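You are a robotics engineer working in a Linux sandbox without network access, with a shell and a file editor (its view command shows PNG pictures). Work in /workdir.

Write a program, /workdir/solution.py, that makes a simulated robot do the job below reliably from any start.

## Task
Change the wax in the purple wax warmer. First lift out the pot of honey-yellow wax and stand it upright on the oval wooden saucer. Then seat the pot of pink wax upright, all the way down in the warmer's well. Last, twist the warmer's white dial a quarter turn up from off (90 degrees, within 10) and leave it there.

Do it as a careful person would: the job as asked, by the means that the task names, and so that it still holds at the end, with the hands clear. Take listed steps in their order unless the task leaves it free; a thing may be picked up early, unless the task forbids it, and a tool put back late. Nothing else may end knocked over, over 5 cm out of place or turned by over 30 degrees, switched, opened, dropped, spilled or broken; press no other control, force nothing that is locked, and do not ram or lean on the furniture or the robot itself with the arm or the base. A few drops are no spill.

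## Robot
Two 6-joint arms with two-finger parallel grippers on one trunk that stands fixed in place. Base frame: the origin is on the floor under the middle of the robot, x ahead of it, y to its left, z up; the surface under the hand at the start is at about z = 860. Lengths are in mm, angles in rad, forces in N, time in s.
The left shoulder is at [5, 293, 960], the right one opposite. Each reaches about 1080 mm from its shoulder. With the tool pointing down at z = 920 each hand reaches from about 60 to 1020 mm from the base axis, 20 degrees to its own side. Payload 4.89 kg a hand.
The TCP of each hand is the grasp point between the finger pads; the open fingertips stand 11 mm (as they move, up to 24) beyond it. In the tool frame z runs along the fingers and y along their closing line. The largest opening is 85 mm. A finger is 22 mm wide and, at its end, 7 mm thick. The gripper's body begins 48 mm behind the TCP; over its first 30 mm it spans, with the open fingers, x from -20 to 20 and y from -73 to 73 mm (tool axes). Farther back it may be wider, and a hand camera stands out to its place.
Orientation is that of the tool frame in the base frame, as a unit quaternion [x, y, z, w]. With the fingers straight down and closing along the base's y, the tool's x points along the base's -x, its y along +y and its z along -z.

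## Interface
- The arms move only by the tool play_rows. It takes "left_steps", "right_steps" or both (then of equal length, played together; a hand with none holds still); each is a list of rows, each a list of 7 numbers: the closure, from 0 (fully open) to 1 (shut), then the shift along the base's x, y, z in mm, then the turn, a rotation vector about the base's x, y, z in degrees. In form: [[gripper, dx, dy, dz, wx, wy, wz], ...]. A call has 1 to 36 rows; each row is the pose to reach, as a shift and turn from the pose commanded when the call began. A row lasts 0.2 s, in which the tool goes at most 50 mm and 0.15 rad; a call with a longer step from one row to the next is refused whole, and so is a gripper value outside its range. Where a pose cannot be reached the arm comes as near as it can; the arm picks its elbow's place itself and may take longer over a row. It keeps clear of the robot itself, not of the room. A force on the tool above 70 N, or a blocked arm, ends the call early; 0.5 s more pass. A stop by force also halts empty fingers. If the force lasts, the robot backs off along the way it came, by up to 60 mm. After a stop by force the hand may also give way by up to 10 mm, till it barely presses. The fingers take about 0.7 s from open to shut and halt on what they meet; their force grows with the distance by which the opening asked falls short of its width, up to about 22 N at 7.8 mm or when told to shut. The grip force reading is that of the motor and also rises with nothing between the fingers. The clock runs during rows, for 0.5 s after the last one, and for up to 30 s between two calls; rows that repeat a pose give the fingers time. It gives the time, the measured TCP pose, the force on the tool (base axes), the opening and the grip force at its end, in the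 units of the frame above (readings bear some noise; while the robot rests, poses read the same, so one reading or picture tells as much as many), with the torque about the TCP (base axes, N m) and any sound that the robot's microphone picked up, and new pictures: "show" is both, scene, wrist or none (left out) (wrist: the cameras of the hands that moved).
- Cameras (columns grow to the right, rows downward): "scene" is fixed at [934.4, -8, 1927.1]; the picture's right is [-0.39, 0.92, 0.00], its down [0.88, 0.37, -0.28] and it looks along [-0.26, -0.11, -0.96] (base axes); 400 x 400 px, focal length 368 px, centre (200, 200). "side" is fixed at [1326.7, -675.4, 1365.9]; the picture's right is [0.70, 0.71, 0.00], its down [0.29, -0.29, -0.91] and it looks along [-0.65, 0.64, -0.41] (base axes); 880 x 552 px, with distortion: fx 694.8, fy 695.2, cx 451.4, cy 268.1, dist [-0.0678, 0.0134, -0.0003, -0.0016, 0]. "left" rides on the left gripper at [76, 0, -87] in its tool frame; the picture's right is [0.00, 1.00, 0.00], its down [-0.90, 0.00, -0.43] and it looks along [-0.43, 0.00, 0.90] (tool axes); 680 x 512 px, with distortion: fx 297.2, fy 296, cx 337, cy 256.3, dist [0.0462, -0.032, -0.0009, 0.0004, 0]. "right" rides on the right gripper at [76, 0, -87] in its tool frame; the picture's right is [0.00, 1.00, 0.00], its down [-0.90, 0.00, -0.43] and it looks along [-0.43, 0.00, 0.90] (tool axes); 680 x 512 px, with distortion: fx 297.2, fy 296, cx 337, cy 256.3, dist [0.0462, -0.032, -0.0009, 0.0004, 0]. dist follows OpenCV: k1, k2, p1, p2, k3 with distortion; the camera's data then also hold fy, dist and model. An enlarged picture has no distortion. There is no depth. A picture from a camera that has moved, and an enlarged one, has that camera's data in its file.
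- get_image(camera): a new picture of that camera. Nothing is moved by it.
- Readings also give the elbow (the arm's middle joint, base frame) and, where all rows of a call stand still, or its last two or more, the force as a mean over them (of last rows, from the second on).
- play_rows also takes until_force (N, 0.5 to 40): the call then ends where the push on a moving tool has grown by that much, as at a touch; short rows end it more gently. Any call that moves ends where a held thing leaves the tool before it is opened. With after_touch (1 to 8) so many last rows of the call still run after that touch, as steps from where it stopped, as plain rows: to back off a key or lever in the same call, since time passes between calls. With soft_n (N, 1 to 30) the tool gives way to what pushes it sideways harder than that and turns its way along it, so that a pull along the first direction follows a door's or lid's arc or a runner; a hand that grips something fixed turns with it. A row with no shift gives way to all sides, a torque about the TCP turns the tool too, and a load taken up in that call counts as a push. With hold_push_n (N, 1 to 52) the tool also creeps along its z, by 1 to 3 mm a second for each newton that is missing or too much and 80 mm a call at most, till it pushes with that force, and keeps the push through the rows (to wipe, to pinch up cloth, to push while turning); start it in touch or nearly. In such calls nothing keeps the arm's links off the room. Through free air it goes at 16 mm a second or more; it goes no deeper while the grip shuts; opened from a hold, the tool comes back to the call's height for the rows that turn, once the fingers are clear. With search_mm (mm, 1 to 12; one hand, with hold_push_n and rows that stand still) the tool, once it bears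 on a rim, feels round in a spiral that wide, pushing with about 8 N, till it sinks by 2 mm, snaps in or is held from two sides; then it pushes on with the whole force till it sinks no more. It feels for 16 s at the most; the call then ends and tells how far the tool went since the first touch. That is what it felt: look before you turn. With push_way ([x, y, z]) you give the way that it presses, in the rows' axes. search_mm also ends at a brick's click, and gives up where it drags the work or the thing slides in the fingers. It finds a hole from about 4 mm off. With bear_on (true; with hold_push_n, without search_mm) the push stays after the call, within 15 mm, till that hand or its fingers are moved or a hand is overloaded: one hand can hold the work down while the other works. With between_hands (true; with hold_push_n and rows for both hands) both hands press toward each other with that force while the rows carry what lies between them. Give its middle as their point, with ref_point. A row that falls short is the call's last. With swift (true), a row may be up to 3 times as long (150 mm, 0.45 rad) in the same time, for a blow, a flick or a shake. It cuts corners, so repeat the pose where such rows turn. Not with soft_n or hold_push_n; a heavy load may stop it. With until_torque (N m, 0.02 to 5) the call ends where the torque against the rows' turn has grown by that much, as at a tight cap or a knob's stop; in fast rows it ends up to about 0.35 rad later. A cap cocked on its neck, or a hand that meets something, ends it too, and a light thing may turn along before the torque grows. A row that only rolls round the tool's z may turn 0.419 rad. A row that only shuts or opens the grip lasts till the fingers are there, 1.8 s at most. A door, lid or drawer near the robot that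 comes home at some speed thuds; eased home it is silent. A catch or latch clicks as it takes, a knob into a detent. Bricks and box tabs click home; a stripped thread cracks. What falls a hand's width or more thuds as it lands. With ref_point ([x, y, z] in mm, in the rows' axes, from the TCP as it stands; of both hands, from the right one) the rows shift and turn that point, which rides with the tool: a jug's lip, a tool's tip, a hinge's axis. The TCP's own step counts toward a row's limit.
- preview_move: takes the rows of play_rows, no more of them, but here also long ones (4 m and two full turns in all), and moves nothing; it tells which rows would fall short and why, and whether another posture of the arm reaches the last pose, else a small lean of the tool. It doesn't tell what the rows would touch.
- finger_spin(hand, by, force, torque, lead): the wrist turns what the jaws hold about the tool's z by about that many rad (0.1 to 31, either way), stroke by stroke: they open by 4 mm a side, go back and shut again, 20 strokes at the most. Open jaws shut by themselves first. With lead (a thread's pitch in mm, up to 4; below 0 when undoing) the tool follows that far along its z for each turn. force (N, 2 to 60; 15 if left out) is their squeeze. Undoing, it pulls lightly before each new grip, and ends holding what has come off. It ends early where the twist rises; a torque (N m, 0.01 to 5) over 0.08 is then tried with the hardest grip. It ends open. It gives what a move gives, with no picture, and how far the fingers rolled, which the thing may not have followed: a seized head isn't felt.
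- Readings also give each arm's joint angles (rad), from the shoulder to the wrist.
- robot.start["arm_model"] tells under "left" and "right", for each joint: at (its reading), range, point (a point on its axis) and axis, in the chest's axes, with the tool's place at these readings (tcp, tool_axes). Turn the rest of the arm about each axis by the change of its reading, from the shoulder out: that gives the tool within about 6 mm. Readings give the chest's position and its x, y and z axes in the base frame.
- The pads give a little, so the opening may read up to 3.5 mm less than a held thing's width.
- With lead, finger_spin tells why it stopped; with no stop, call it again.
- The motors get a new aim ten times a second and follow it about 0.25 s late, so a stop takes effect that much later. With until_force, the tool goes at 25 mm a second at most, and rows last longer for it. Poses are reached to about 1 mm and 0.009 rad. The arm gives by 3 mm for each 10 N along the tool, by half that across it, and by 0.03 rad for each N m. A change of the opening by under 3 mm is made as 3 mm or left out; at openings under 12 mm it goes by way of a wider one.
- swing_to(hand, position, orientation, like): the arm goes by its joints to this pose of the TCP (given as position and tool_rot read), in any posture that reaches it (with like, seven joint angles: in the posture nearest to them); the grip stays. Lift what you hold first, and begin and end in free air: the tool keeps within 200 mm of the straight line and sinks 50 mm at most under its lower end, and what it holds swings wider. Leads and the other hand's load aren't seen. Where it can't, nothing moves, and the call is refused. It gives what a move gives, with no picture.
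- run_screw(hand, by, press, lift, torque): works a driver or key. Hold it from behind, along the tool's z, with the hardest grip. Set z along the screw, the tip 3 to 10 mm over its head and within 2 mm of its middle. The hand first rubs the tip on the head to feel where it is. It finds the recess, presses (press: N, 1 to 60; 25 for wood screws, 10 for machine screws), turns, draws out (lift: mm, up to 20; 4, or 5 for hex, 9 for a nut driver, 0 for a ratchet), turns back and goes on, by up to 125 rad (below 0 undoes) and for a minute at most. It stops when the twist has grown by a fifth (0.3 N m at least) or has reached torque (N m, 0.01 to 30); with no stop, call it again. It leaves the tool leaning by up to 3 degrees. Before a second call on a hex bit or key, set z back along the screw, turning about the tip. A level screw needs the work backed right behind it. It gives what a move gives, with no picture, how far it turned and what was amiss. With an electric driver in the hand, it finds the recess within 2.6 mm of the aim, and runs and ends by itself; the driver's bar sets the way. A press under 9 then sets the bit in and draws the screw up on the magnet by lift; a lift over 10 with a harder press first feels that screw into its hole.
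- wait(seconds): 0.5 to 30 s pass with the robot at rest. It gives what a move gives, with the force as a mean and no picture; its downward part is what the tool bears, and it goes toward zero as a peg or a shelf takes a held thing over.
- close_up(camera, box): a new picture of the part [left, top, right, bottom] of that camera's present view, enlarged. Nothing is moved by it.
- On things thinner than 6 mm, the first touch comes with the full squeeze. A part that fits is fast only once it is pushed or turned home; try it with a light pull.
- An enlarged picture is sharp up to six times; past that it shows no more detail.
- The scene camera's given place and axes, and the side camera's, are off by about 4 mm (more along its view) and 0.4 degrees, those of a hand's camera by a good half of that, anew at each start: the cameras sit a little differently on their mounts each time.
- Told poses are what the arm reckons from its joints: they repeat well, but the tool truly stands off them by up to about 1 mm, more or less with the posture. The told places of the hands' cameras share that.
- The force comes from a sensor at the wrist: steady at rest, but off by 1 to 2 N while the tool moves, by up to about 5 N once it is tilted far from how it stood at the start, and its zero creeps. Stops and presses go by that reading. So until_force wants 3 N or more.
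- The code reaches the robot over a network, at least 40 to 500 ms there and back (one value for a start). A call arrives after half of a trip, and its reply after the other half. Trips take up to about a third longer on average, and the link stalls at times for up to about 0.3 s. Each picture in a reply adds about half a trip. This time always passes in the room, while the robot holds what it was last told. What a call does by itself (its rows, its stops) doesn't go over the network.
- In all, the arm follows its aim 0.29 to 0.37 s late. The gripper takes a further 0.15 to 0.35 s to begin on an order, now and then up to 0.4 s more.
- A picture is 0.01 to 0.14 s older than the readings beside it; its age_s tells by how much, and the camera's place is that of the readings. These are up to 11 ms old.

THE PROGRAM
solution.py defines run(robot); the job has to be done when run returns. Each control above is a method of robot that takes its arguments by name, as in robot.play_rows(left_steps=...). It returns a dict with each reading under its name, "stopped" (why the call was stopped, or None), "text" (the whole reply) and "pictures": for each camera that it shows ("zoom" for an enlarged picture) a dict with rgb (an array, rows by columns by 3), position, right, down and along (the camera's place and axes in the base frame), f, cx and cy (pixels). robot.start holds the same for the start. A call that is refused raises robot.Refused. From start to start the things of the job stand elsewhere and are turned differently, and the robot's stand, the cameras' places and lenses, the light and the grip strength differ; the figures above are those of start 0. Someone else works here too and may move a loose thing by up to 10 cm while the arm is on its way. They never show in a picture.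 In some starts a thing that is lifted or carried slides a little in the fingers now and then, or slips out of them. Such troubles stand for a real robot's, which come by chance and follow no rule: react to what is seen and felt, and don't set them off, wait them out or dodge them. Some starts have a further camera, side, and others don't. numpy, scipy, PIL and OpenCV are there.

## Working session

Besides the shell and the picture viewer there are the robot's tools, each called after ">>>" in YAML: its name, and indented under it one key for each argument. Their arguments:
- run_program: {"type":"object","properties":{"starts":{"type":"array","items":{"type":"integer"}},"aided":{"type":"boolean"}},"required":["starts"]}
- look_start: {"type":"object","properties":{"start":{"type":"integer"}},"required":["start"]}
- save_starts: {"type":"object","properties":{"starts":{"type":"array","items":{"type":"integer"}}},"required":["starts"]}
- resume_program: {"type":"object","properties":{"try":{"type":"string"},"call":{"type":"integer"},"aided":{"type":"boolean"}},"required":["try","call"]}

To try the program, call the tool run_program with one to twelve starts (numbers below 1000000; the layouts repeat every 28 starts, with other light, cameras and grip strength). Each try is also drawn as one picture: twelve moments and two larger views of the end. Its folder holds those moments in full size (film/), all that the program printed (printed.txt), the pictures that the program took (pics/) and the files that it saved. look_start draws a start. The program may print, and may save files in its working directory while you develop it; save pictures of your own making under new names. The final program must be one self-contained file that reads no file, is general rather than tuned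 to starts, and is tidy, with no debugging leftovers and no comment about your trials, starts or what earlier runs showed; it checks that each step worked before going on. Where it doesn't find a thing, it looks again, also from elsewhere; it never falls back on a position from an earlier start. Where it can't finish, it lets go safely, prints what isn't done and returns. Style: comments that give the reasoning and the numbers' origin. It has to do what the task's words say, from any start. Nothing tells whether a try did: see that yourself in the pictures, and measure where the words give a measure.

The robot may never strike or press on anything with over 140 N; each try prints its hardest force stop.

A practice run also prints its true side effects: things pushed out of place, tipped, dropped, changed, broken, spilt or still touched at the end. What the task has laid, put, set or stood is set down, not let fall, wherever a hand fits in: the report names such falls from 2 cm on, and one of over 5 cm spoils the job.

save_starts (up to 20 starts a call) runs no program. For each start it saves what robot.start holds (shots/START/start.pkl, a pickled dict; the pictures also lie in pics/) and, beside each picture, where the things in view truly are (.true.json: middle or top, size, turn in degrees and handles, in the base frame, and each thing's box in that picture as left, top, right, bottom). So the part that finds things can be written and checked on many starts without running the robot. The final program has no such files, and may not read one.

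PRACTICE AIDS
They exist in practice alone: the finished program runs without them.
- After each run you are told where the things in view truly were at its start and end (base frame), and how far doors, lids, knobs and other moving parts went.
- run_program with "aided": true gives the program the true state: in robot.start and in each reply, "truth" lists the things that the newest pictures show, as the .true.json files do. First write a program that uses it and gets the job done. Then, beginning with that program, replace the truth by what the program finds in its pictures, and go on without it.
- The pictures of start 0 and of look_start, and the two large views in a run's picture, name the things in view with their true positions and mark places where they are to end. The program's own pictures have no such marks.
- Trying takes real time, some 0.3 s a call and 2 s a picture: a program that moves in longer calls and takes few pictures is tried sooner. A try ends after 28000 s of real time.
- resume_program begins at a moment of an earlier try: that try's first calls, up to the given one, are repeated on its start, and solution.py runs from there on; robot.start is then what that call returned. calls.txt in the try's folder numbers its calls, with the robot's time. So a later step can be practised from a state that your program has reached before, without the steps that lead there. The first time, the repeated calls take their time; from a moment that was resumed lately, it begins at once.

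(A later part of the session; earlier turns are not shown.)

View /tmp/a.png

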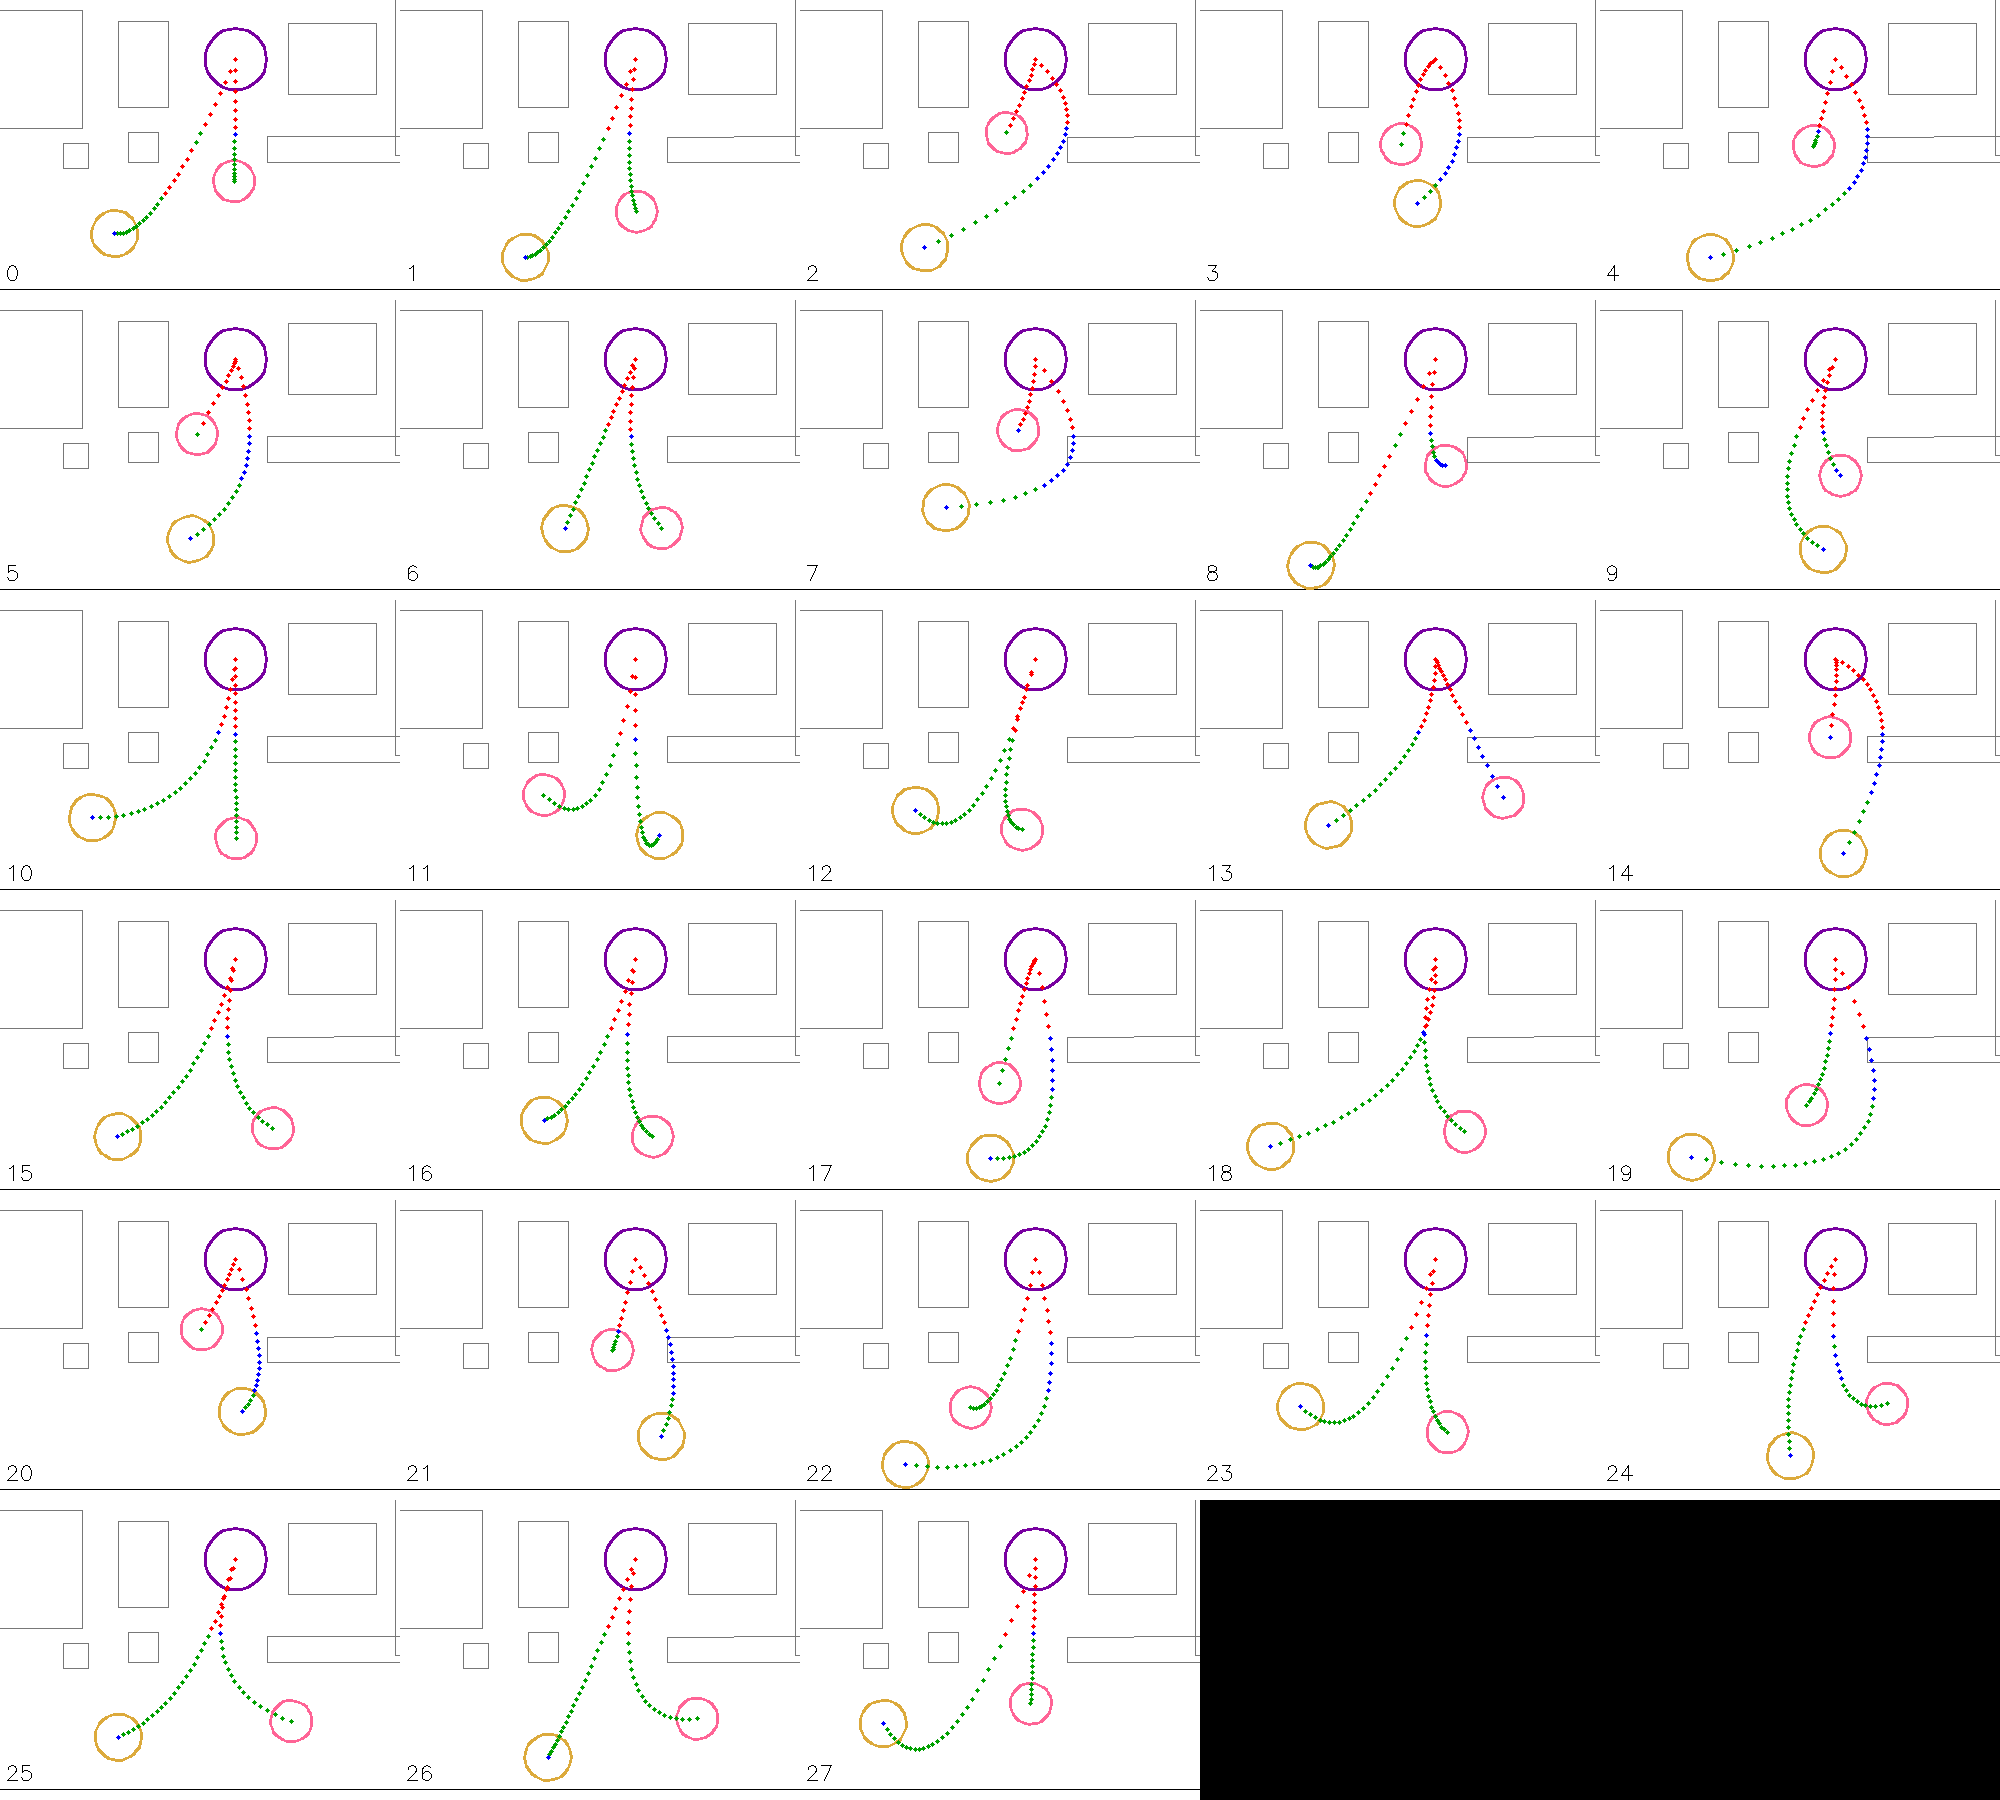

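```bash
cd /workdir; ls; ls src dev tools; cat src/1_basics.py
```

```text
dev
pics
runs
shots
solution.py
src
start0
tools
dev:
a_geometry.py
b_arm.py
c_plan.py
d_vision.py
p1_geometry.py
t_kin.py
t_plan.py
t_plan0.py
x_hand.py
x_job1.py
x_job2.py
x_job3.py

src:
1_basics.py
3_room.py
4_plan.py

tools:
common.py
data.py
dv.py
m.py
mont.py
ov.py
tab.py
tp.py
"""Change the wax: honey pot out of the warmer and on to the saucer, pink pot into the well, dial a quarter turn up.

The things are found by their colour, and placed by fitting their known outlines to the edges in a picture: first
from the scene camera, then from the hand's camera just before each grasp and each set-down. One arm does all the
work. It takes the pots by their bails with slanting fingers, as the warmer stands under a shelf and near the end
of its reach, and it carries them low, so that a pot that slips has not far to fall.

Lengths are in mm and angles in rad. Poses are 4 x 4 matrices in the base frame. A thing's frame has its origin
under the thing's middle and z up; a pot's x runs along its bail, the warmer's y from its dial to the wall.
"""
import copy
import itertools
from collections import namedtuple

import cv2
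import numpy as np
from scipy.spatial.transform import Rotation

rad = np.radians
UP = np.array([0.0, 0.0, 1.0])

# From the description of the robot.
COUNTER = 860.0
WIDE_OPEN = 85.0
FINGERTIP, FINGER_WIDTH, FINGER_THICKNESS = 24.0, 22.0, 7.0

# Sizes of the things, measured in the hand camera's pictures.
POT_RADIUS, POT_RIM, POT_HEIGHT = 49.0, 76.0, 109.0
BAR = np.array([0.0, 0.0, 106.0])               # the middle of the bail's straight top
WARMER_RADIUS, WARMER_TOP = 73.5, 105.0
PANEL_FACE, DIAL_FACE, DIAL_HEIGHT = -84.0, -103.5, 38.0
SEATS = {'warmer': 34.0, 'saucer': 9.0}         # how high above the counter a pot stands in or on them
POTS = ('honey', 'pink')
TITLES = {'honey': 'pot of honey wax', 'pink': 'pot of pink wax', 'warmer': 'warmer', 'saucer': 'saucer'}


class Setback(Exception):
    """A step went wrong in a way that a new attempt may mend."""


class Trouble(Exception):
    """The job can't be taken further."""


# ---------------------------------------------------------------------------------------------------- geometry

def unit(v):
    return v / (np.linalg.norm(v, axis=-1, keepdims=True) + 1e-12)


def heading(angle):
    return np.array([np.cos(angle), np.sin(angle), 0.0])


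def bearing(v):
    return np.arctan2(v[1], v[0])


def pose(position, y, z):
    """A pose from its place and its y and z axes."""
    T = np.eye(4)
    T[:3] = np.column_stack([np.cross(y, z), y, z, position])
    return T


def standing(x, y, z, yaw):
    """The pose of an upright thing."""
    return pose([x, y, z], heading(yaw + np.pi / 2), UP)


def place(T, points):
    """Points of the frame T, in the base frame."""
    return np.asarray(points, float) @ T[:3, :3].T + T[:3, 3]


def shifted(T, shift):
    T = T.copy()
    T[:3, 3] += shift
    return T


def backed(T, distance):
    """A tool pose drawn back along its fingers."""
    return shifted(T, -distance * T[:3, 2])


def raised_to(T, height):
    return shifted(T, (height - T[2, 3]) * UP)


def turned(T, rotation_vector, point):
    """The pose T turned about a line through point."""
    M = np.eye(4)
    M[:3, :3] = Rotation.from_rotvec(rotation_vector).as_matrix()
    M[:3, 3] = point - M[:3, :3] @ point
    return M @ T


def tilt(T):
    return np.arccos(np.clip(T[2, 2], -1, 1))


def righted(T, point):
    """The pose T set upright by the shortest turn about a point of its own."""
    return turned(T, tilt(T) * unit(np.cross(T[:3, 2], UP)), place(T, point))


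def gap(A, B):
    """Distance and angle between two poses."""
    cosine = (np.trace(B[:3, :3] @ A[:3, :3].T) - 1) / 2
    return np.linalg.norm(B[:3, 3] - A[:3, 3]), np.arccos(np.clip(cosine, -1, 1))


def apart(A, B):
    """The level distance between two poses."""
    return np.linalg.norm(B[:2, 3] - A[:2, 3])


def between(A, B, shares):
    """Poses at the given shares of the straight way from A to B."""
    turn = Rotation.from_matrix(B[:3, :3] @ A[:3, :3].T).as_rotvec()
    T = np.tile(np.eye(4), (len(shares), 1, 1))
    T[:, :3, :3] = Rotation.from_rotvec(np.outer(shares, turn)).as_matrix() @ A[:3, :3]
    T[:, :3, 3] = A[:3, 3] + np.outer(shares, B[:3, 3] - A[:3, 3])
    return T


def along(*poses):
    """Poses on the way through the given ones, close enough together to check the way for room."""
    way = [poses[0][None]]
    for A, B in zip(poses, poses[1:]):
        distance, angle = gap(A, B)
        count = int(np.ceil(max(distance / 30, angle / 0.15, 1)))
        way.append(between(A, B, np.arange(1, count + 1) / count))
    return np.concatenate(way)


def ring(radius, z, count=32):
    angles = np.arange(count) * 2 * np.pi / count
    return np.column_stack([radius * np.cos(angles), radius * np.sin(angles), np.full(count, float(z))])


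def block(x0, x1, y0, y1, z0, z1):
    return np.array(list(itertools.product((x0, x1), (y0, y1), (z0, z1))), float)
```

```bash
cd /workdir; cat src/3_room.py
```

```text
# ------------------------------------------------------------------------------------------------ arm and room

def hand_balls(opening):
    """The gripper as balls (x, y, z, radius) in the tool frame: its body, the camera, and the two fingers."""
    balls = [(0, 0, z, 42) for z in (-222, -190, -160, -130, -100)]
    balls += [(82, 0, -98, 30), (55, 0, -115, 15), (-48, 0, -115, 22)]
    half = opening / 2
    for s, x in itertools.product((-1, 1), (-7, 7)):
        balls += [(x, s * (half + 4), z, 5) for z in (-8, 6, 19)]
        balls += [(x, s * y, z, radius) for y, z, radius in (
            (half + 11, -20, 10), (half + 23, -29, 10), (half / 2 + 42, -48, 10), (58, -70, 12), (25, -60, 20))]
    return np.array(balls, float)


class Arm:
    """Where an arm's links are for a tool pose, with elbow and wrist folded the way they are at the start."""

    WRIST_LINK, TOOL_LENGTH = 100.0, 242.0      # between the arm model's last joints, and from there to the TCP

    def __init__(self, start, side):
        model = start['arm_model'][side]
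        point = np.array(model['point']) + start['chest position']
        normal = np.array(model['axis'][1])
        self.shoulder = point[0]
        self.offset = (point[5] - point[0]) @ normal
        self.upper, self.fore = (np.linalg.norm(np.cross(link, normal))
                                 for link in (point[3] - point[1], point[4] - point[3]))
        self.roll_limit = model['range'][6][1]

    def plane(self, T):
        """For tool poses T: the wrist's centre, the normal of the arm's upright plane, and the last joint's angle."""
        centre = T[:, :3, 3] - self.TOOL_LENGTH * T[:, :3, 2]
        flat = centre[:, :2] - self.shoulder[:2]
        pan = bearing(flat.T) - np.arcsin(np.clip(self.offset / np.linalg.norm(flat, axis=1), -1, 1))
        normal = np.column_stack([-np.sin(pan), np.cos(pan), np.zeros(len(T))])
        roll = np.arctan2(np.sum(normal * T[:, :3, 0], 1), np.sum(normal * T[:, :3, 1], 1))
        return centre, normal, roll

    def posture(self, T, opening):
        """For tool poses T: the centres of balls that enclose arm and hand, their radii, and the spare reach."""
        centre, normal, roll = self.plane(T)
        out, inward, fingers = np.cross(normal, UP), np.sign(self.offset) * normal, T[:, :3, 2]
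        link = unit(np.cross(fingers, normal))
        wrist = centre - self.WRIST_LINK * link - self.offset * normal
        ahead, above = np.sum((wrist - self.shoulder) * out, 1), wrist[:, 2] - self.shoulder[2]
        span = np.hypot(ahead, above)
        lean = np.arctan2(ahead, above) - np.arccos(np.clip(
            (self.upper ** 2 + span ** 2 - self.fore ** 2) / (2 * self.upper * span), -1, 1))
        elbow = self.shoulder + self.upper * (np.sin(lean)[:, None] * out + np.cos(lean)[:, None] * UP)
        # Besides the stretched arm, the folded arm, the last joint's stop and the wrist's singular pose set
        # limits; the factors turn each into something like mm.
        spare = np.min([self.upper + self.fore - span, (ahead - 170) / 2,
                        (self.roll_limit - 0.1 - np.abs(roll)) * 100,
                        (0.9 - np.abs(np.sum(fingers * normal, 1))) * 300], axis=0)
        links = [(self.shoulder + 138 * inward, elbow + 138 * inward, 8, 60),     # ends, number of balls, radius
                 (elbow + 138 * inward, elbow + 20 * inward, 3, 60),
                 (elbow + 7 * inward, wrist + 7 * inward, 11, 43),
                 (wrist - 13 * inward, wrist + 134 * inward, 5, 44),
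                 (wrist + 134 * inward - 12 * link, centre + 12 * link, 4, 44),
                 (centre - 15 * fingers, centre, 2, 44)]
        hand = hand_balls(opening)
        balls = [np.linspace(a, b, count, axis=1) for a, b, count, _ in links]
        balls.append(np.einsum('nij,kj->nki', T[:, :3, :3], hand[:, :3]) + T[:, None, :3, 3])
        radii = [np.full(count, float(radius)) for _, _, count, radius in links] + [hand[:, 3]]
        return np.concatenate(balls, axis=1), np.concatenate(radii), spare

    def sweep(self, A, B):
        """A straight way from A to B on which the last joint turns evenly, so that it stays in its range."""
        roll_a, roll_b = self.plane(np.array([A, B]))[2]
        count = int(np.ceil(max(gap(A, B)[0] / 30, gap(A, B)[1] / 0.12, abs(roll_b - roll_a) / 0.12, 1)))
        shares = np.linspace(0, 1, count + 1)
        T = between(A, B, shares)
        T[:, :3, 2] = fingers = unit(A[:3, 2] + np.outer(shares, B[:3, 2] - A[:3, 2]))
        x = unit(np.cross(self.plane(T)[1], fingers))
        roll = (roll_a + shares * (roll_b - roll_a))[:, None]
        T[:, :3, 1] = np.cos(roll) * np.cross(fingers, x) - np.sin(roll) * x
        T[:, :3, 0] = np.cross(T[:, :3, 1], fingers)
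        return T


# The rest of the workplace as boxes (x0, x1, y0, y1, z0, z1) about the warmer, measured in the scene and side
# cameras' pictures. They only tell where the arm must not go; the things of the job are always looked for.
FITTINGS = {
    'fridge': (-575, -365, -165, 115, 0, 275),
    'steamer': (-280, -160, -115, 90, 0, 225),
    'nail lamp': (125, 335, -85, 85, 0, 105),
    'mirror and bottles': (380, 900, -230, 180, 0, 340),
    'shelf': (-590, 140, 20, 180, 380, 640),
    'wall': (-2000, 2000, 130, 900, -860, 2000),
    'cup': (-256, -184, -246, -174, 0, 87),
    'jar': (-410, -350, -260, -200, 0, 50),
    'nail strips': (75, 410, -245, -185, 0, 18),
}
COUNTER_BOX = (-610, 900, -550, 180, -860, 0)

# More room than this counts for nothing in a plan. The hand has to work close to the counter, the warmer and the
# pot that it takes; those are known to a millimetre or two, so room from them counts threefold.
ENOUGH, WELL_KNOWN = 24.0, 3.0

# A carried pot's foot stays this far above and beside things: a slide in the fingers can let it down by 15 mm.
CARRY_GAP = 23.0
CARRY_LOW = SEATS['saucer'] + CARRY_GAP


class Solid(namedtuple('Solid', 'frame box radius bore weight', defaults=(0.0, -np.inf, 1.0))):
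    """A box in a frame, widened sideways by radius (which makes a can of a line), with a round hole of radius bore."""

    def distance(self, P):
        Q = (P - self.frame[:3, 3]) @ self.frame[:3, :3]
        outside = np.maximum(np.maximum(self.box[0::2] - Q, Q - self.box[1::2]), 0)
        flat = np.hypot(outside[..., 0], outside[..., 1])
        return np.hypot(np.maximum(np.maximum(flat - self.radius, self.bore - flat), 0), outside[..., 2])


class Room:
    """What stands around the working arm, and how much room a pose of it leaves."""

    def __init__(self, things, arm, idle_arm, idle_pose):
        self.things, self.arm = things, arm
        self.frame = things['warmer']
        balls, radii, _ = idle_arm.posture(idle_pose[None], WIDE_OPEN)
        self.idle_balls, self.idle_radii = balls[0, radii >= 10], radii[radii >= 10]

    def without(self, name):
        """The room as it is once this pot is in the hand."""
        room = copy.copy(self)
        room.things = {other: T for other, T in self.things.items() if other != name}
        return room

    def solids(self, taking=None):
        """Everything that stands on the counter; taking names the pot or dial that the fingers may reach into."""
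        warmer = self.things['warmer']
        solids = [Solid(self.frame, box) for box in FITTINGS.values()]
        solids.append(Solid(warmer, (0, 0, 0, 0, 0, WARMER_TOP), WARMER_RADIUS, POT_RADIUS, WELL_KNOWN))
        if taking != 'dial':
            solids.append(Solid(warmer, (-42, 42, PANEL_FACE, -60, 0, 89), weight=WELL_KNOWN))
            solids.append(Solid(warmer, (-14, 14, DIAL_FACE, -60, 0, DIAL_HEIGHT + 14), weight=WELL_KNOWN))
        for name, T in self.things.items():
            if name == taking:
                solids.append(Solid(T, (0, 0, 0, 0, 0, POT_RIM), POT_RADIUS, POT_RADIUS - 2, WELL_KNOWN))
                solids += [Solid(T, (x, x, 0, 0, POT_RIM, BAR[2] - 5), 5, weight=WELL_KNOWN) for x in (-44, 44)]
            elif name in POTS:
                solids.append(Solid(T, (0, 0, 0, 0, 0, POT_HEIGHT), POT_RADIUS + 3))
        return solids

    def margin(self, poses, opening, taking=None):
        """For each tool pose, the least of the arm's clearances and its spare reach."""
        balls, radii, spare = self.arm.posture(np.asarray(poses), opening)
        solids = self.solids(taking) + [Solid(self.frame, COUNTER_BOX, weight=WELL_KNOWN)]
        margins = [solid.weight * (solid.distance(balls) - radii).min(1) for solid in solids]
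        large = radii >= 30
        between_arms = (np.linalg.norm(balls[:, large, None] - self.idle_balls, axis=-1)
                        - radii[large, None] - self.idle_radii)
        # The robot keeps its arms some way apart by itself, and would fall short of a pose for that.
        return np.min(margins + [spare + 5, between_arms.min((1, 2)) - 15], axis=0)

    def carry_height(self, P):
        """How high above the counter a pot's foot has to be over the points P of the counter."""
        height = np.full(P.shape[:-1], CARRY_LOW)
        for solid in self.solids():
            near = solid.distance(P) < POT_RADIUS + CARRY_GAP
            height[near] = np.maximum(height[near], solid.box[5] + CARRY_GAP)
        return np.where(Solid(self.things['warmer'], (0,) * 6).distance(P) < POT_RADIUS, WARMER_TOP + CARRY_GAP, height)

    def near_edge(self, P):
        """Whether a pot that fell at the points P could go over the counter's edge."""
        x0, x1, y0, y1 = COUNTER_BOX[:4]
        return Solid(self.frame, (x0, x1, y0 + POT_RADIUS, y1, -1, 1)).distance(P) > 0
```

```bash
cd /workdir; cat src/4_plan.py
```

```text
# ---------------------------------------------------------------------------------------------------- planning

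# The bar is 6 mm thick and the dial 27. The fingers open no wider than the aim needs, because the lower finger
# has only the 30 mm between bar and rim to work in.
BAIL_OPENING, DIAL_OPENING = 17.0, 46.0

# How the bail is taken: the fingers' slope and compass direction, the side of the camera (1 or -1), and how far at
# most the fingertips reach past the bar.
Style = namedtuple('Style', 'pitch azimuth flip bite')


def bail_grasp(pot, style):
    """The tool pose with the middle of the bar as deep between the pads as it goes with the fingertips above the rim."""
    fingers = np.cos(style.pitch) * heading(style.azimuth) - np.sin(style.pitch) * UP
    T = pose(place(pot, BAR), style.flip * unit(np.cross(pot[:3, 0], fingers)), fingers)
    x, y, z = np.abs(pot[:3, 2] @ T[:3, :3])
    headroom = BAR[2] - POT_RIM - 1.5 - x * FINGER_WIDTH / 2 - y * (BAIL_OPENING / 2 + FINGER_THICKNESS)
    return backed(T, FINGERTIP - min(style.bite, headroom / max(z, 0.01)))


def viewpoint(grasp):
    """From where the hand's camera sees a whole pot past the fingers."""
    return shifted(backed(grasp, 115), 25 * UP - 25 * grasp[:3, 0])


def approach(grasp):
    """The poses that the open hand passes on its way to a bail and away from it."""
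    return [viewpoint(grasp), backed(grasp, 60), backed(grasp, 30), grasp]


def carry_path(room, start, seat):
    """Places of a pot's foot from above start to above seat, on the curve that keeps it low and away from the edge."""
    start, end = (np.array([*point[:2], COUNTER]) for point in (start, seat))
    span = np.linalg.norm(end - start)
    bends = (start + end) / 2 + span * np.array(list(itertools.product(*[np.linspace(-1, 1, 17)] * 2, [0])))
    s = np.linspace(0, 1, 3 + int(span / 18))[:, None]
    curves = (1 - s) ** 2 * start + 2 * s * (1 - s) * bends[:, None] + s ** 2 * end
    needed = room.carry_height(curves)
    # A stretch over something tall, or along the edge, counts as about seven times as long.
    toll = 1 + (needed - CARRY_LOW) / 15 + 6 * room.near_edge(curves)
    best = np.argmin(np.sum(np.linalg.norm(np.diff(curves, axis=1), axis=-1) * (toll[:, 1:] + toll[:, :-1]), axis=1))
    # The pot rises one place ahead of an obstacle and sinks one place after it. At the end it hovers high enough
    # for the camera to see the saucer under it.
    padded = np.pad(needed[best], 1, mode='edge')
    height = np.max([padded[:-2], padded[1:-1], padded[2:]], axis=0)
    height[-1] = max(height[-1], seat[2] - COUNTER + 45)
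    return curves[best] + np.outer(height, UP)


def plan_carry(room, pot, load, path, seat, to_beat=-np.inf):
    """The merit and the poses of the best carry along path for an upright pot that has the pose load in the tool frame.

    What is free is how far the pot is turned on the way. The merit is the margin, less a little for the turn.
    """
    best = (to_beat, None)
    for spin in rad(sorted(range(-135, 136, 15), key=abs)):
        cost = 1.5 * abs(spin)
        if ENOUGH - cost <= best[0]:
            break
        yaws = bearing(pot[:3, 0]) + np.linspace(0, spin, len(path))
        down = standing(*seat, yaws[-1]) @ np.linalg.inv(load)
        margin = min(room.margin(approach(down), BAIL_OPENING).min(), ENOUGH)
        if margin - cost > best[0]:
            way = np.array([standing(*point, yaw) for point, yaw in zip(path, yaws)])
            margin = min(margin, room.margin(way @ np.linalg.inv(load), 0).min())
            if margin - cost > best[0]:
                best = (margin - cost, way)
    return best


def plan_transfer(room, name, seat):
    """The style of grasp and the pot's poses, from its lifting on, that leave the most room from pick to release."""
    pot, rest = room.things[name], room.without(name)
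    path = carry_path(rest, place(pot, BAR), seat)
    # A pot that leans is first raised as it is, and then set upright about its bar.
    raised = shifted(pot, path[0] + BAR - place(pot, BAR))
    upright = righted(raised, BAR)
    outward = bearing(pot[:3, 3] - room.arm.shoulder)
    leaning = tilt(pot) > rad(4)
    picks = []
    for pitch, swing, flip, bite in itertools.product(
            rad(range(20, 86, 8) if leaning else (35, 38, 42, 48, 56)), rad(np.arange(-90, 91, 7.5)), (1, -1),
            (27, 14) if leaning else (27,)):
        style = Style(pitch, outward + swing, flip, bite)
        grasp = bail_grasp(pot, style)
        across = np.linalg.norm(np.cross(grasp[:3, 2], pot[:3, 0]))
        if across > 0.65 and grasp[:3, 2] @ pot[:3, 2] < 0:
            # Best is a deep grip square to the bar, pointing away from the shoulder.
            depth = FINGERTIP + (grasp[:3, 3] - place(pot, BAR)) @ grasp[:3, 2]
            picks.append((style, grasp, 10 * across + 0.8 * depth - abs(swing)))
    styles, grasps, likings = zip(*picks)
    loads = np.linalg.inv(grasps) @ pot
    margins = np.min([room.margin([T for grasp in grasps for T in approach(grasp)], BAIL_OPENING, name).reshape(-1, 4).min(1),
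                      rest.margin(raised @ np.linalg.inv(loads), 0), rest.margin(upright @ np.linalg.inv(loads), 0),
                      np.full(len(picks), ENOUGH)], axis=0)
    best = (-np.inf, None)
    for k in np.argsort(-margins - likings):
        if margins[k] + likings[k] <= best[0] or margins[k] < 3:
            break
        merit, way = plan_carry(rest, upright, loads[k], path, seat, max(best[0] - likings[k], 0))
        if way is not None:
            best = (min(merit, margins[k]) + likings[k], (styles[k], [raised, *way]))
    if best[1] is None:
        raise Trouble(f'there is no room to move the {TITLES[name]}')
    return best[1]


def dial_grasp(warmer, lean, roll):
    """The tool pose that holds the dial from the front and above.

    lean is the fingers' angle to the dial's axis and roll the hand's angle about it. The fingertips' near corner
    stays 4 mm off the panel and 5 mm past the axis, so that the pads close on the dial's full width.
    """
    right, axis = warmer[:3, 0], warmer[:3, 1]
    fingers = np.cos(lean) * axis - np.sin(lean) * UP
    toward_panel = np.cos(lean) * UP + np.sin(lean) * axis
    corner = place(warmer, [0, PANEL_FACE - 4, DIAL_HEIGHT - 5])
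    T = pose(corner - (FINGERTIP - 1) * fingers - FINGER_WIDTH / 2 * toward_panel, -right, fingers)
    return turned(T, roll * axis, place(warmer, DIAL_HEIGHT * UP))


def plan_stroke(room, wanted):
    """Lean, first roll and angle of a stroke that turns the dial by wanted, or by the largest part of it that has room."""
    warmer, options = room.things['warmer'], []
    fewest = int(np.ceil(abs(wanted) / rad(52)))        # the slanting hand swings too wide in a longer stroke
    for strokes, lean, middle in itertools.product((fewest, fewest + 1), rad(range(40, 66, 5)), rad(range(-40, 41, 5))):
        angle = wanted / strokes
        poses = [dial_grasp(warmer, lean, middle + share * angle) for share in (-0.5, 0, 0.5)]
        margin = room.margin(poses + [backed(T, 60) for T in poses], DIAL_OPENING, 'dial').min()
        merit = min(margin, ENOUGH) - 6 * abs(lean - rad(55)) - 3 * abs(middle) - 6 * strokes
        options.append((merit, margin, lean, middle - angle / 2, angle))
    _, margin, *stroke = max(options)
    if margin < 3:
        raise Trouble('there is no room to turn the dial')
    return stroke


def plan_travel(room, start, end, opening):
    """A free way for the empty hand: straight if there is room, else by way of higher poses farther from the wall."""
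    needed = min(ENOUGH, room.margin([start, end], opening).min() - 2)
    best = (-np.inf, None)
    for rise, retreat in sorted(itertools.product((0, 60, 130, 220), (0, 80, 170)), key=sum):
        level = min(start[2, 3], end[2, 3]) + rise
        first, last = (shifted(raised_to(T, max(T[2, 3], level)), -retreat * room.frame[:3, 1]) for T in (start, end))
        way = np.concatenate([along(start, first), room.arm.sweep(first, last), along(last, end)])
        margin = room.margin(way, opening).min()
        if margin > best[0]:
            best = (margin, way)
        if margin >= needed:
            break
    if best[0] < min(needed, 0):
        raise Trouble('there is no free way for the hand')
    return best[1]
```

```bash
cd /workdir; cat dev/d_vision.py
```

```text
class View:
    """A picture without distortion, its camera, and the shades in which the things stand out."""

    def __init__(self, picture, shift=0):
        self.eye = np.array(picture['position'], float) + shift
        self.axes = np.array([picture[axis] for axis in ('right', 'down', 'along')], float)
        self.focal = np.array([picture['f'], picture.get('fy', picture['f'])], float)
        self.centre = np.array([picture['cx'], picture['cy']]) - 0.5
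        rgb = np.ascontiguousarray(picture['rgb'], np.uint8)
        self.size = np.array(rgb.shape[1::-1])
        if picture.get('dist') is not None:
            lens = np.vstack([np.column_stack([np.diag(self.focal), self.centre]), [0, 0, 1]])
            maps = cv2.initUndistortRectifyMap(lens, np.array(picture['dist'], float), None, lens, rgb.shape[1::-1], cv2.CV_32FC1)
            rgb = cv2.remap(rgb, *maps, cv2.INTER_LINEAR, borderMode=cv2.BORDER_REPLICATE)
        rgb = cv2.GaussianBlur(rgb.astype(np.float32), (0, 0), 0.6)
        some = rgb[::6, ::6].reshape(-1, 3) + 1
        grey = some[(some.min(1) > 0.7 * some.max(1)) & (some.min(1) > 50)]
        if len(grey) > 100:
            rgb *= np.median(grey.mean(1, keepdims=True) / grey, axis=0)
        self.rgb = rgb
        self.hsv = cv2.cvtColor(rgb, cv2.COLOR_RGB2HSV)
        r, g, b = cv2.split(rgb)
        low, high = np.minimum(np.minimum(r, g), b), np.maximum(np.maximum(r, g), b)
        self.shades = {
            'white': np.log(low + 25) / 0.5,
            'grey': np.log(low + 25) / 0.2,
            'wax': -np.log(low + 25) / 0.5,
            'black': -np.log(high + 25) / 0.5,
            'purple': (b - g) / (high + 25) / 0.2,
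            'well': (np.minimum(g, r) - b) / (high + 25) / 0.2,
            'wood': (r - b) / (high + 25) / 0.2,
        }

    def depth(self, P):
        return (P - self.eye) @ self.axes[2]

    def pixels(self, P):
        Q = (P - self.eye) @ self.axes.T
        return self.centre + self.focal * Q[..., :2] / np.maximum(Q[..., 2:], 1)

    def rays(self, uv):
        flat = (uv - self.centre) / self.focal
        return flat @ self.axes[:2] + self.axes[2]

    def on_level(self, uv, z):
        rays = self.rays(uv)
        return self.eye + rays * (z - self.eye[2]) / np.minimum(rays[..., 2:], -1e-3)

    def inside(self, uv, border=2):
        return np.all((uv >= border) & (uv < self.size - 1 - border), axis=-1)

    def sample(self, shade, uv):
        return cv2.remap(self.shades[shade], uv.astype(np.float32), None, cv2.INTER_LINEAR, borderMode=cv2.BORDER_REPLICATE)


def rod(a, b, radius):
    a, b = np.array(a, float), np.array(b, float)
    u = unit(np.cross(b - a, [0, 1, 0]))
    section = ring(radius, 0, 8)[:, :2] @ np.array([u, [0, 1, 0]])
    return np.vstack([a + section, b + section])


def block(x0, x1, y0, y1, z0, z1):
    return np.array(list(itertools.product((x0, x1), (y0, y1), (z0, z1))), float)


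def disc(radius, y):
    return ring(radius, y, 16)[:, [0, 2, 1]] + [0, 0, DIAL_H]


POT = {
    'mouth': (ring(47, POT_RIM, 32), 'wax', ('bar', 'leg', 'other leg')),
    'bar': (rod((-35, 0, BAR_H), (35, 0, BAR_H), 2.6), 'black', ()),
    'leg': (rod((-47, 0, 76), (-41, 0, 101), 2.6), 'black', ()),
    'other leg': (rod((47, 0, 76), (41, 0, 101), 2.6), 'black', ()),
    'body': (np.vstack([ring(47, 2, 32), ring(48.6, 72, 32)]), 'grey', ('collar',)),
    'collar': (ring(52, 74), None, ()),
}
WARMER = {
    'body': (np.vstack([ring(73.4, 4, 32), ring(69.5, 99.5, 32), ring(61.5, 105, 32)]), 'purple', ('panel', 'dial')),
    'panel': (block(-42, 42, -82.7, -55, 11.5, 88.5), 'purple', ('body', 'dial')),
    'well': (ring(52, 99, 32), 'well', ()),
    'dial': (np.vstack([disc(13.7, -84.5), disc(12, -103)]), 'white', ()),
}
SAUCER = {'top': (ring(1, 10, 32) * [67, 47, 1], 'wood', ())}
OPEN_FINGERS = {
    **{f'side {s}': (block(11, 11, s * 44.1, s * 49.4, -27, -4), 'white', ()) for s in (-1, 1)},
    **{f'pad {s}': (np.vstack([block(11, 11, s * 42.5, s * 44.1, -26, 7), block(-10.2, -10.2, s * 42.5, s * 44.1, -26, 10.5)]), 'black', ()) for s in (-1, 1)},
}
SHAPES = {'honey': POT, 'pink': POT, 'warmer': WARMER, 'saucer': SAUCER, 'fingers': OPEN_FINGERS}


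def hull(view, P):
    """The corners of a convex part's outline in the picture, counterclockwise, as points of the part."""
    return P[cv2.convexHull(view.pixels(P).astype(np.float32), returnPoints=False)[:, 0]]


def within(uv, corners, grown):
    """Which pixels lie in the convex polygon, grown by so many pixels."""
    sides = np.roll(corners, -1, axis=0) - corners
    outward = sides[:, ::-1] * [1, -1] / (np.linalg.norm(sides, axis=1, keepdims=True) + 1e-9)
    return np.all(uv @ outward.T - np.sum(corners * outward, 1) < grown, axis=1)


def outline(view, shape, T, covers, spacing=4.0):
    """Per part: its shade, visible points on its outline, and their outward directions in the picture."""
    hulls = {part: hull(view, place(T, points)) for part, (points, _, _) in shape.items()}
    edges = {}
    for part, (_, shade, neighbours) in shape.items():
        corners = hulls[part]
        sides = np.roll(corners, -1, axis=0) - corners
        ends = np.r_[0, np.cumsum(np.linalg.norm(sides, axis=1))]
        marks = np.arange(spacing / 2, ends[-1], spacing)
        k = np.searchsorted(ends, marks) - 1
        P = corners[k] + sides[k] * ((marks - ends[k]) / (ends[k + 1] - ends[k]))[:, None]
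        uv = view.pixels(P)
        outward = view.pixels(P + unit(sides[k])) - uv
        outward = outward[:, ::-1] * [1, -1] / (np.linalg.norm(outward, axis=1, keepdims=True) + 1e-9)
        seen = view.inside(uv) & (view.depth(P) > 30)
        for other in neighbours:
            seen &= ~within(uv, view.pixels(hulls[other]), 1.5)
        for cover in covers:
            seen &= ~within(uv, cover, 3)
        if shade and seen.any():
            edges[part] = shade, P[seen], outward[seen]
    return edges


def nearest_edges(view, shade, P, outward, reach):
    """How far outside each point the picture's best edge lies (pixels), and how strong it is (0 to 1)."""
    step = max(0.5, reach / 12)
    offsets = np.arange(-np.ceil(reach / step) - 2, np.ceil(reach / step) + 3) * step
    profile = view.sample(shade, view.pixels(P)[:, None] + outward[:, None] * offsets[:, None])
    drop = profile[:, :-4] + profile[:, 1:-3] - profile[:, 3:-1] - profile[:, 4:]
    if shade == 'grey':
        drop = np.abs(drop)
    offsets = offsets[2:-2]
    best = np.argmax((np.sqrt(np.maximum(drop, 0)) * (1 - 0.5 * (offsets / offsets[-1]) ** 2))[:, 1:-1], axis=1) + 1
    before, peak, after = (drop[np.arange(len(P)), best + k] for k in (-1, 0, 1))
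    between_samples = np.clip((after - before) / np.maximum(4 * peak - 2 * before - 2 * after, 1e-6), -1, 1)
    return offsets[best] + step * between_samples, np.clip(peak, 0, 1)


def hand_parts(T, opening):
    """The fingers and the palm as convex parts, for what they hide from the hand's camera."""
    half = opening / 2
    tip = 25 - 13 * (opening / 85) ** 3
    parts = [block(-38, 38, -42, 42, -80, -66)]
    for s in (-1, 1):
        parts.append(block(-12, 12, s * half, s * (half + 9), tip - 40, tip))
        parts.append(block(-8, 8, s * half, s * (half + 16), tip - 40, tip - 8))
        parts.append(np.vstack([block(-15, 15, s * half, s * (half + 28), tip - 60, tip - 46), block(-20, 20, s * 10, s * 62, -75, -66)]))
    return [place(T, part) for part in parts]


POT_BODY = np.vstack([ring(POT_R + 1, z) for z in (0, POT_RIM)])


COLOURS = {
    'honey': (33, 9, 0.55, 1.0, POT_RIM, 6900),
    'pink': (346, 12, 0.24, 0.65, POT_RIM, 6900),
    'warmer': (265, 18, 0.2, 1.0, 80, 20000),
    'saucer': (39, 10, 0.16, 0.55, SAUCER_TOP, 9900),
}


def spots(view, name, floor):
    """Poses, the likeliest first, of patches that have the colour and about the size of a thing on this floor."""
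    hue, spread, palest, richest, height, area = COLOURS[name]
    h, s, v = cv2.split(view.hsv)
    coloured = (np.abs(wrap(h - hue, 360)) < spread) & (s > palest) & (s < richest) & (v > 20)
    cell, low = 4.0, np.array([100.0, -1200.0])
    grid = np.stack(np.meshgrid(np.arange(330), np.arange(600), [0]), axis=-1)[:, :, 0] * cell + [*low, floor + height]
    uv = view.pixels(grid).astype(np.float32)
    plan = cv2.remap(coloured.astype(np.uint8), uv, None, cv2.INTER_NEAREST) & (view.depth(grid) > 30)
    plan = cv2.morphologyEx(plan, cv2.MORPH_OPEN, np.ones((2, 2), np.uint8), anchor=(0, 0))
    plan = cv2.morphologyEx(plan, cv2.MORPH_CLOSE, np.ones((5, 5), np.uint8))
    found = []
    for contour in cv2.findContours(plan, cv2.RETR_EXTERNAL, cv2.CHAIN_APPROX_SIMPLE)[0]:
        m = cv2.moments(cv2.convexHull(contour))
        share = m['m00'] * cell ** 2 / area
        if 0.2 < share < 3:
            x, y = low + cell * np.array([m['m10'], m['m01']]) / m['m00']
            found.append((abs(np.log(share)), standing(x, y, floor, np.arctan2(2 * m['mu11'], m['mu20'] - m['mu02']) / 2)))
    return [T for _, T in sorted(found, key=lambda spot: spot[0])[:4]]


def fit(view, name, guess, covers, leeway, doubt):
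    """The pose near guess (within leeway mm) at which the thing's outline lies on the picture's edges, and
    the share of the visible outline that then does."""
    shape, T, moved = SHAPES[name], guess, np.zeros(6)
    middle = np.vstack([points for points, _, _ in shape.values()]).mean(0)
    distance = view.depth(place(T, middle))
    if distance < 50:
        return T, 0.0
    scale = view.focal[0] / distance
    doubt = np.array(doubt, float)
    for reach in np.maximum(np.array([leeway, leeway, leeway / 2, leeway / 4, 1.5, 1.5, 1.5]) * scale, 2.5):
        edges = outline(view, shape, T, covers)
        if sum(len(P) for _, P, _ in edges.values()) < 25:
            return T, 0.0
        P, outward = (np.vstack([edge[k] for edge in edges.values()]) for k in (1, 2))
        offset, strength = np.hstack([nearest_edges(view, *edge, reach) for edge in edges.values()])
        flat = (view.pixels(P) - view.centre) / view.focal
        pull = np.column_stack([outward, -np.sum(outward * flat, 1)]) @ view.axes * (view.focal[0] / view.depth(P))[:, None]
        pivot = place(T, middle)
        slopes = np.hstack([pull, np.cross(P - pivot, pull)])
        step = np.zeros(6)
        for softness in (reach, reach / 2, reach / 4):
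            weights = 0.2 * strength ** 2 / (1 + ((offset - slopes @ step) / softness) ** 2) ** 2
            step = np.linalg.solve(slopes.T * weights @ slopes + np.diag(doubt ** -2.0), slopes.T * weights @ offset - moved / doubt ** 2)
        T = shifted(turned(T, step[3:], 1, pivot), step[:3])
        moved += step
    hits = np.minimum(2 * strength, 1) * (np.abs(offset - slopes @ step) < max(1.0, 0.8 * scale))
    return T, hits.mean()


def search(view, name, guesses, covers, doubt):
    """The best fit from the given places, whatever the thing's heading."""
    turns = {'warmer': range(0, 360, 20), 'saucer': range(0, 180, 45)}.get(name, range(0, 180, 20))
    fits = [fit(view, name, turned(T, T[:3, 2], rad(angle), T[:3, 3]), covers, 16 if name == 'warmer' else 10, doubt) for T in guesses for angle in turns]
    return max(fits, key=lambda found: found[1], default=(None, 0.0))


def covers_over(view, name, things, hand):
    """Outlines of what stands between the camera and a thing: the hand's parts and nearer pots."""
    parts = list(hand)
    for other in ('honey', 'pink'):
        if other != name and other in things and name in things:
            pot = things[other]
            if np.linalg.norm(place(pot, [0, 0, POT_RIM]) - view.eye) < np.linalg.norm(place(things[name], [0, 0, COLOURS[name][4]]) - view.eye) + 20:
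                body = place(pot, POT_BODY)
                if 'warmer' in things and np.linalg.norm((pot - things['warmer'])[:2, 3]) < 20:
                    body[:, 2] = np.maximum(body[:, 2], COUNTER + WARMER_TOP)
                parts += [body, *(place(pot, POT[part][0]) for part in POT['mouth'][2])]
    return [view.pixels(hull(view, part)) for part in parts if view.depth(part).max() > 30]


def mount_error(view, tool):
    """How far the hand's camera sits from its told place (tool axes), going by the fully open fingers, and the fit's score."""
    guesses = [shifted(tool, tool[:3, :3] @ shift) for shift in itertools.product((-3, 0, 3), repeat=3)]
    T, score = max((fit(view, 'fingers', guess, [], 2, [5, 5, 5, 1e-4, 1e-4, 1e-4]) for guess in guesses), key=lambda found: found[1])
    return (tool - T)[:3, 3] @ tool[:3, :3], score
```

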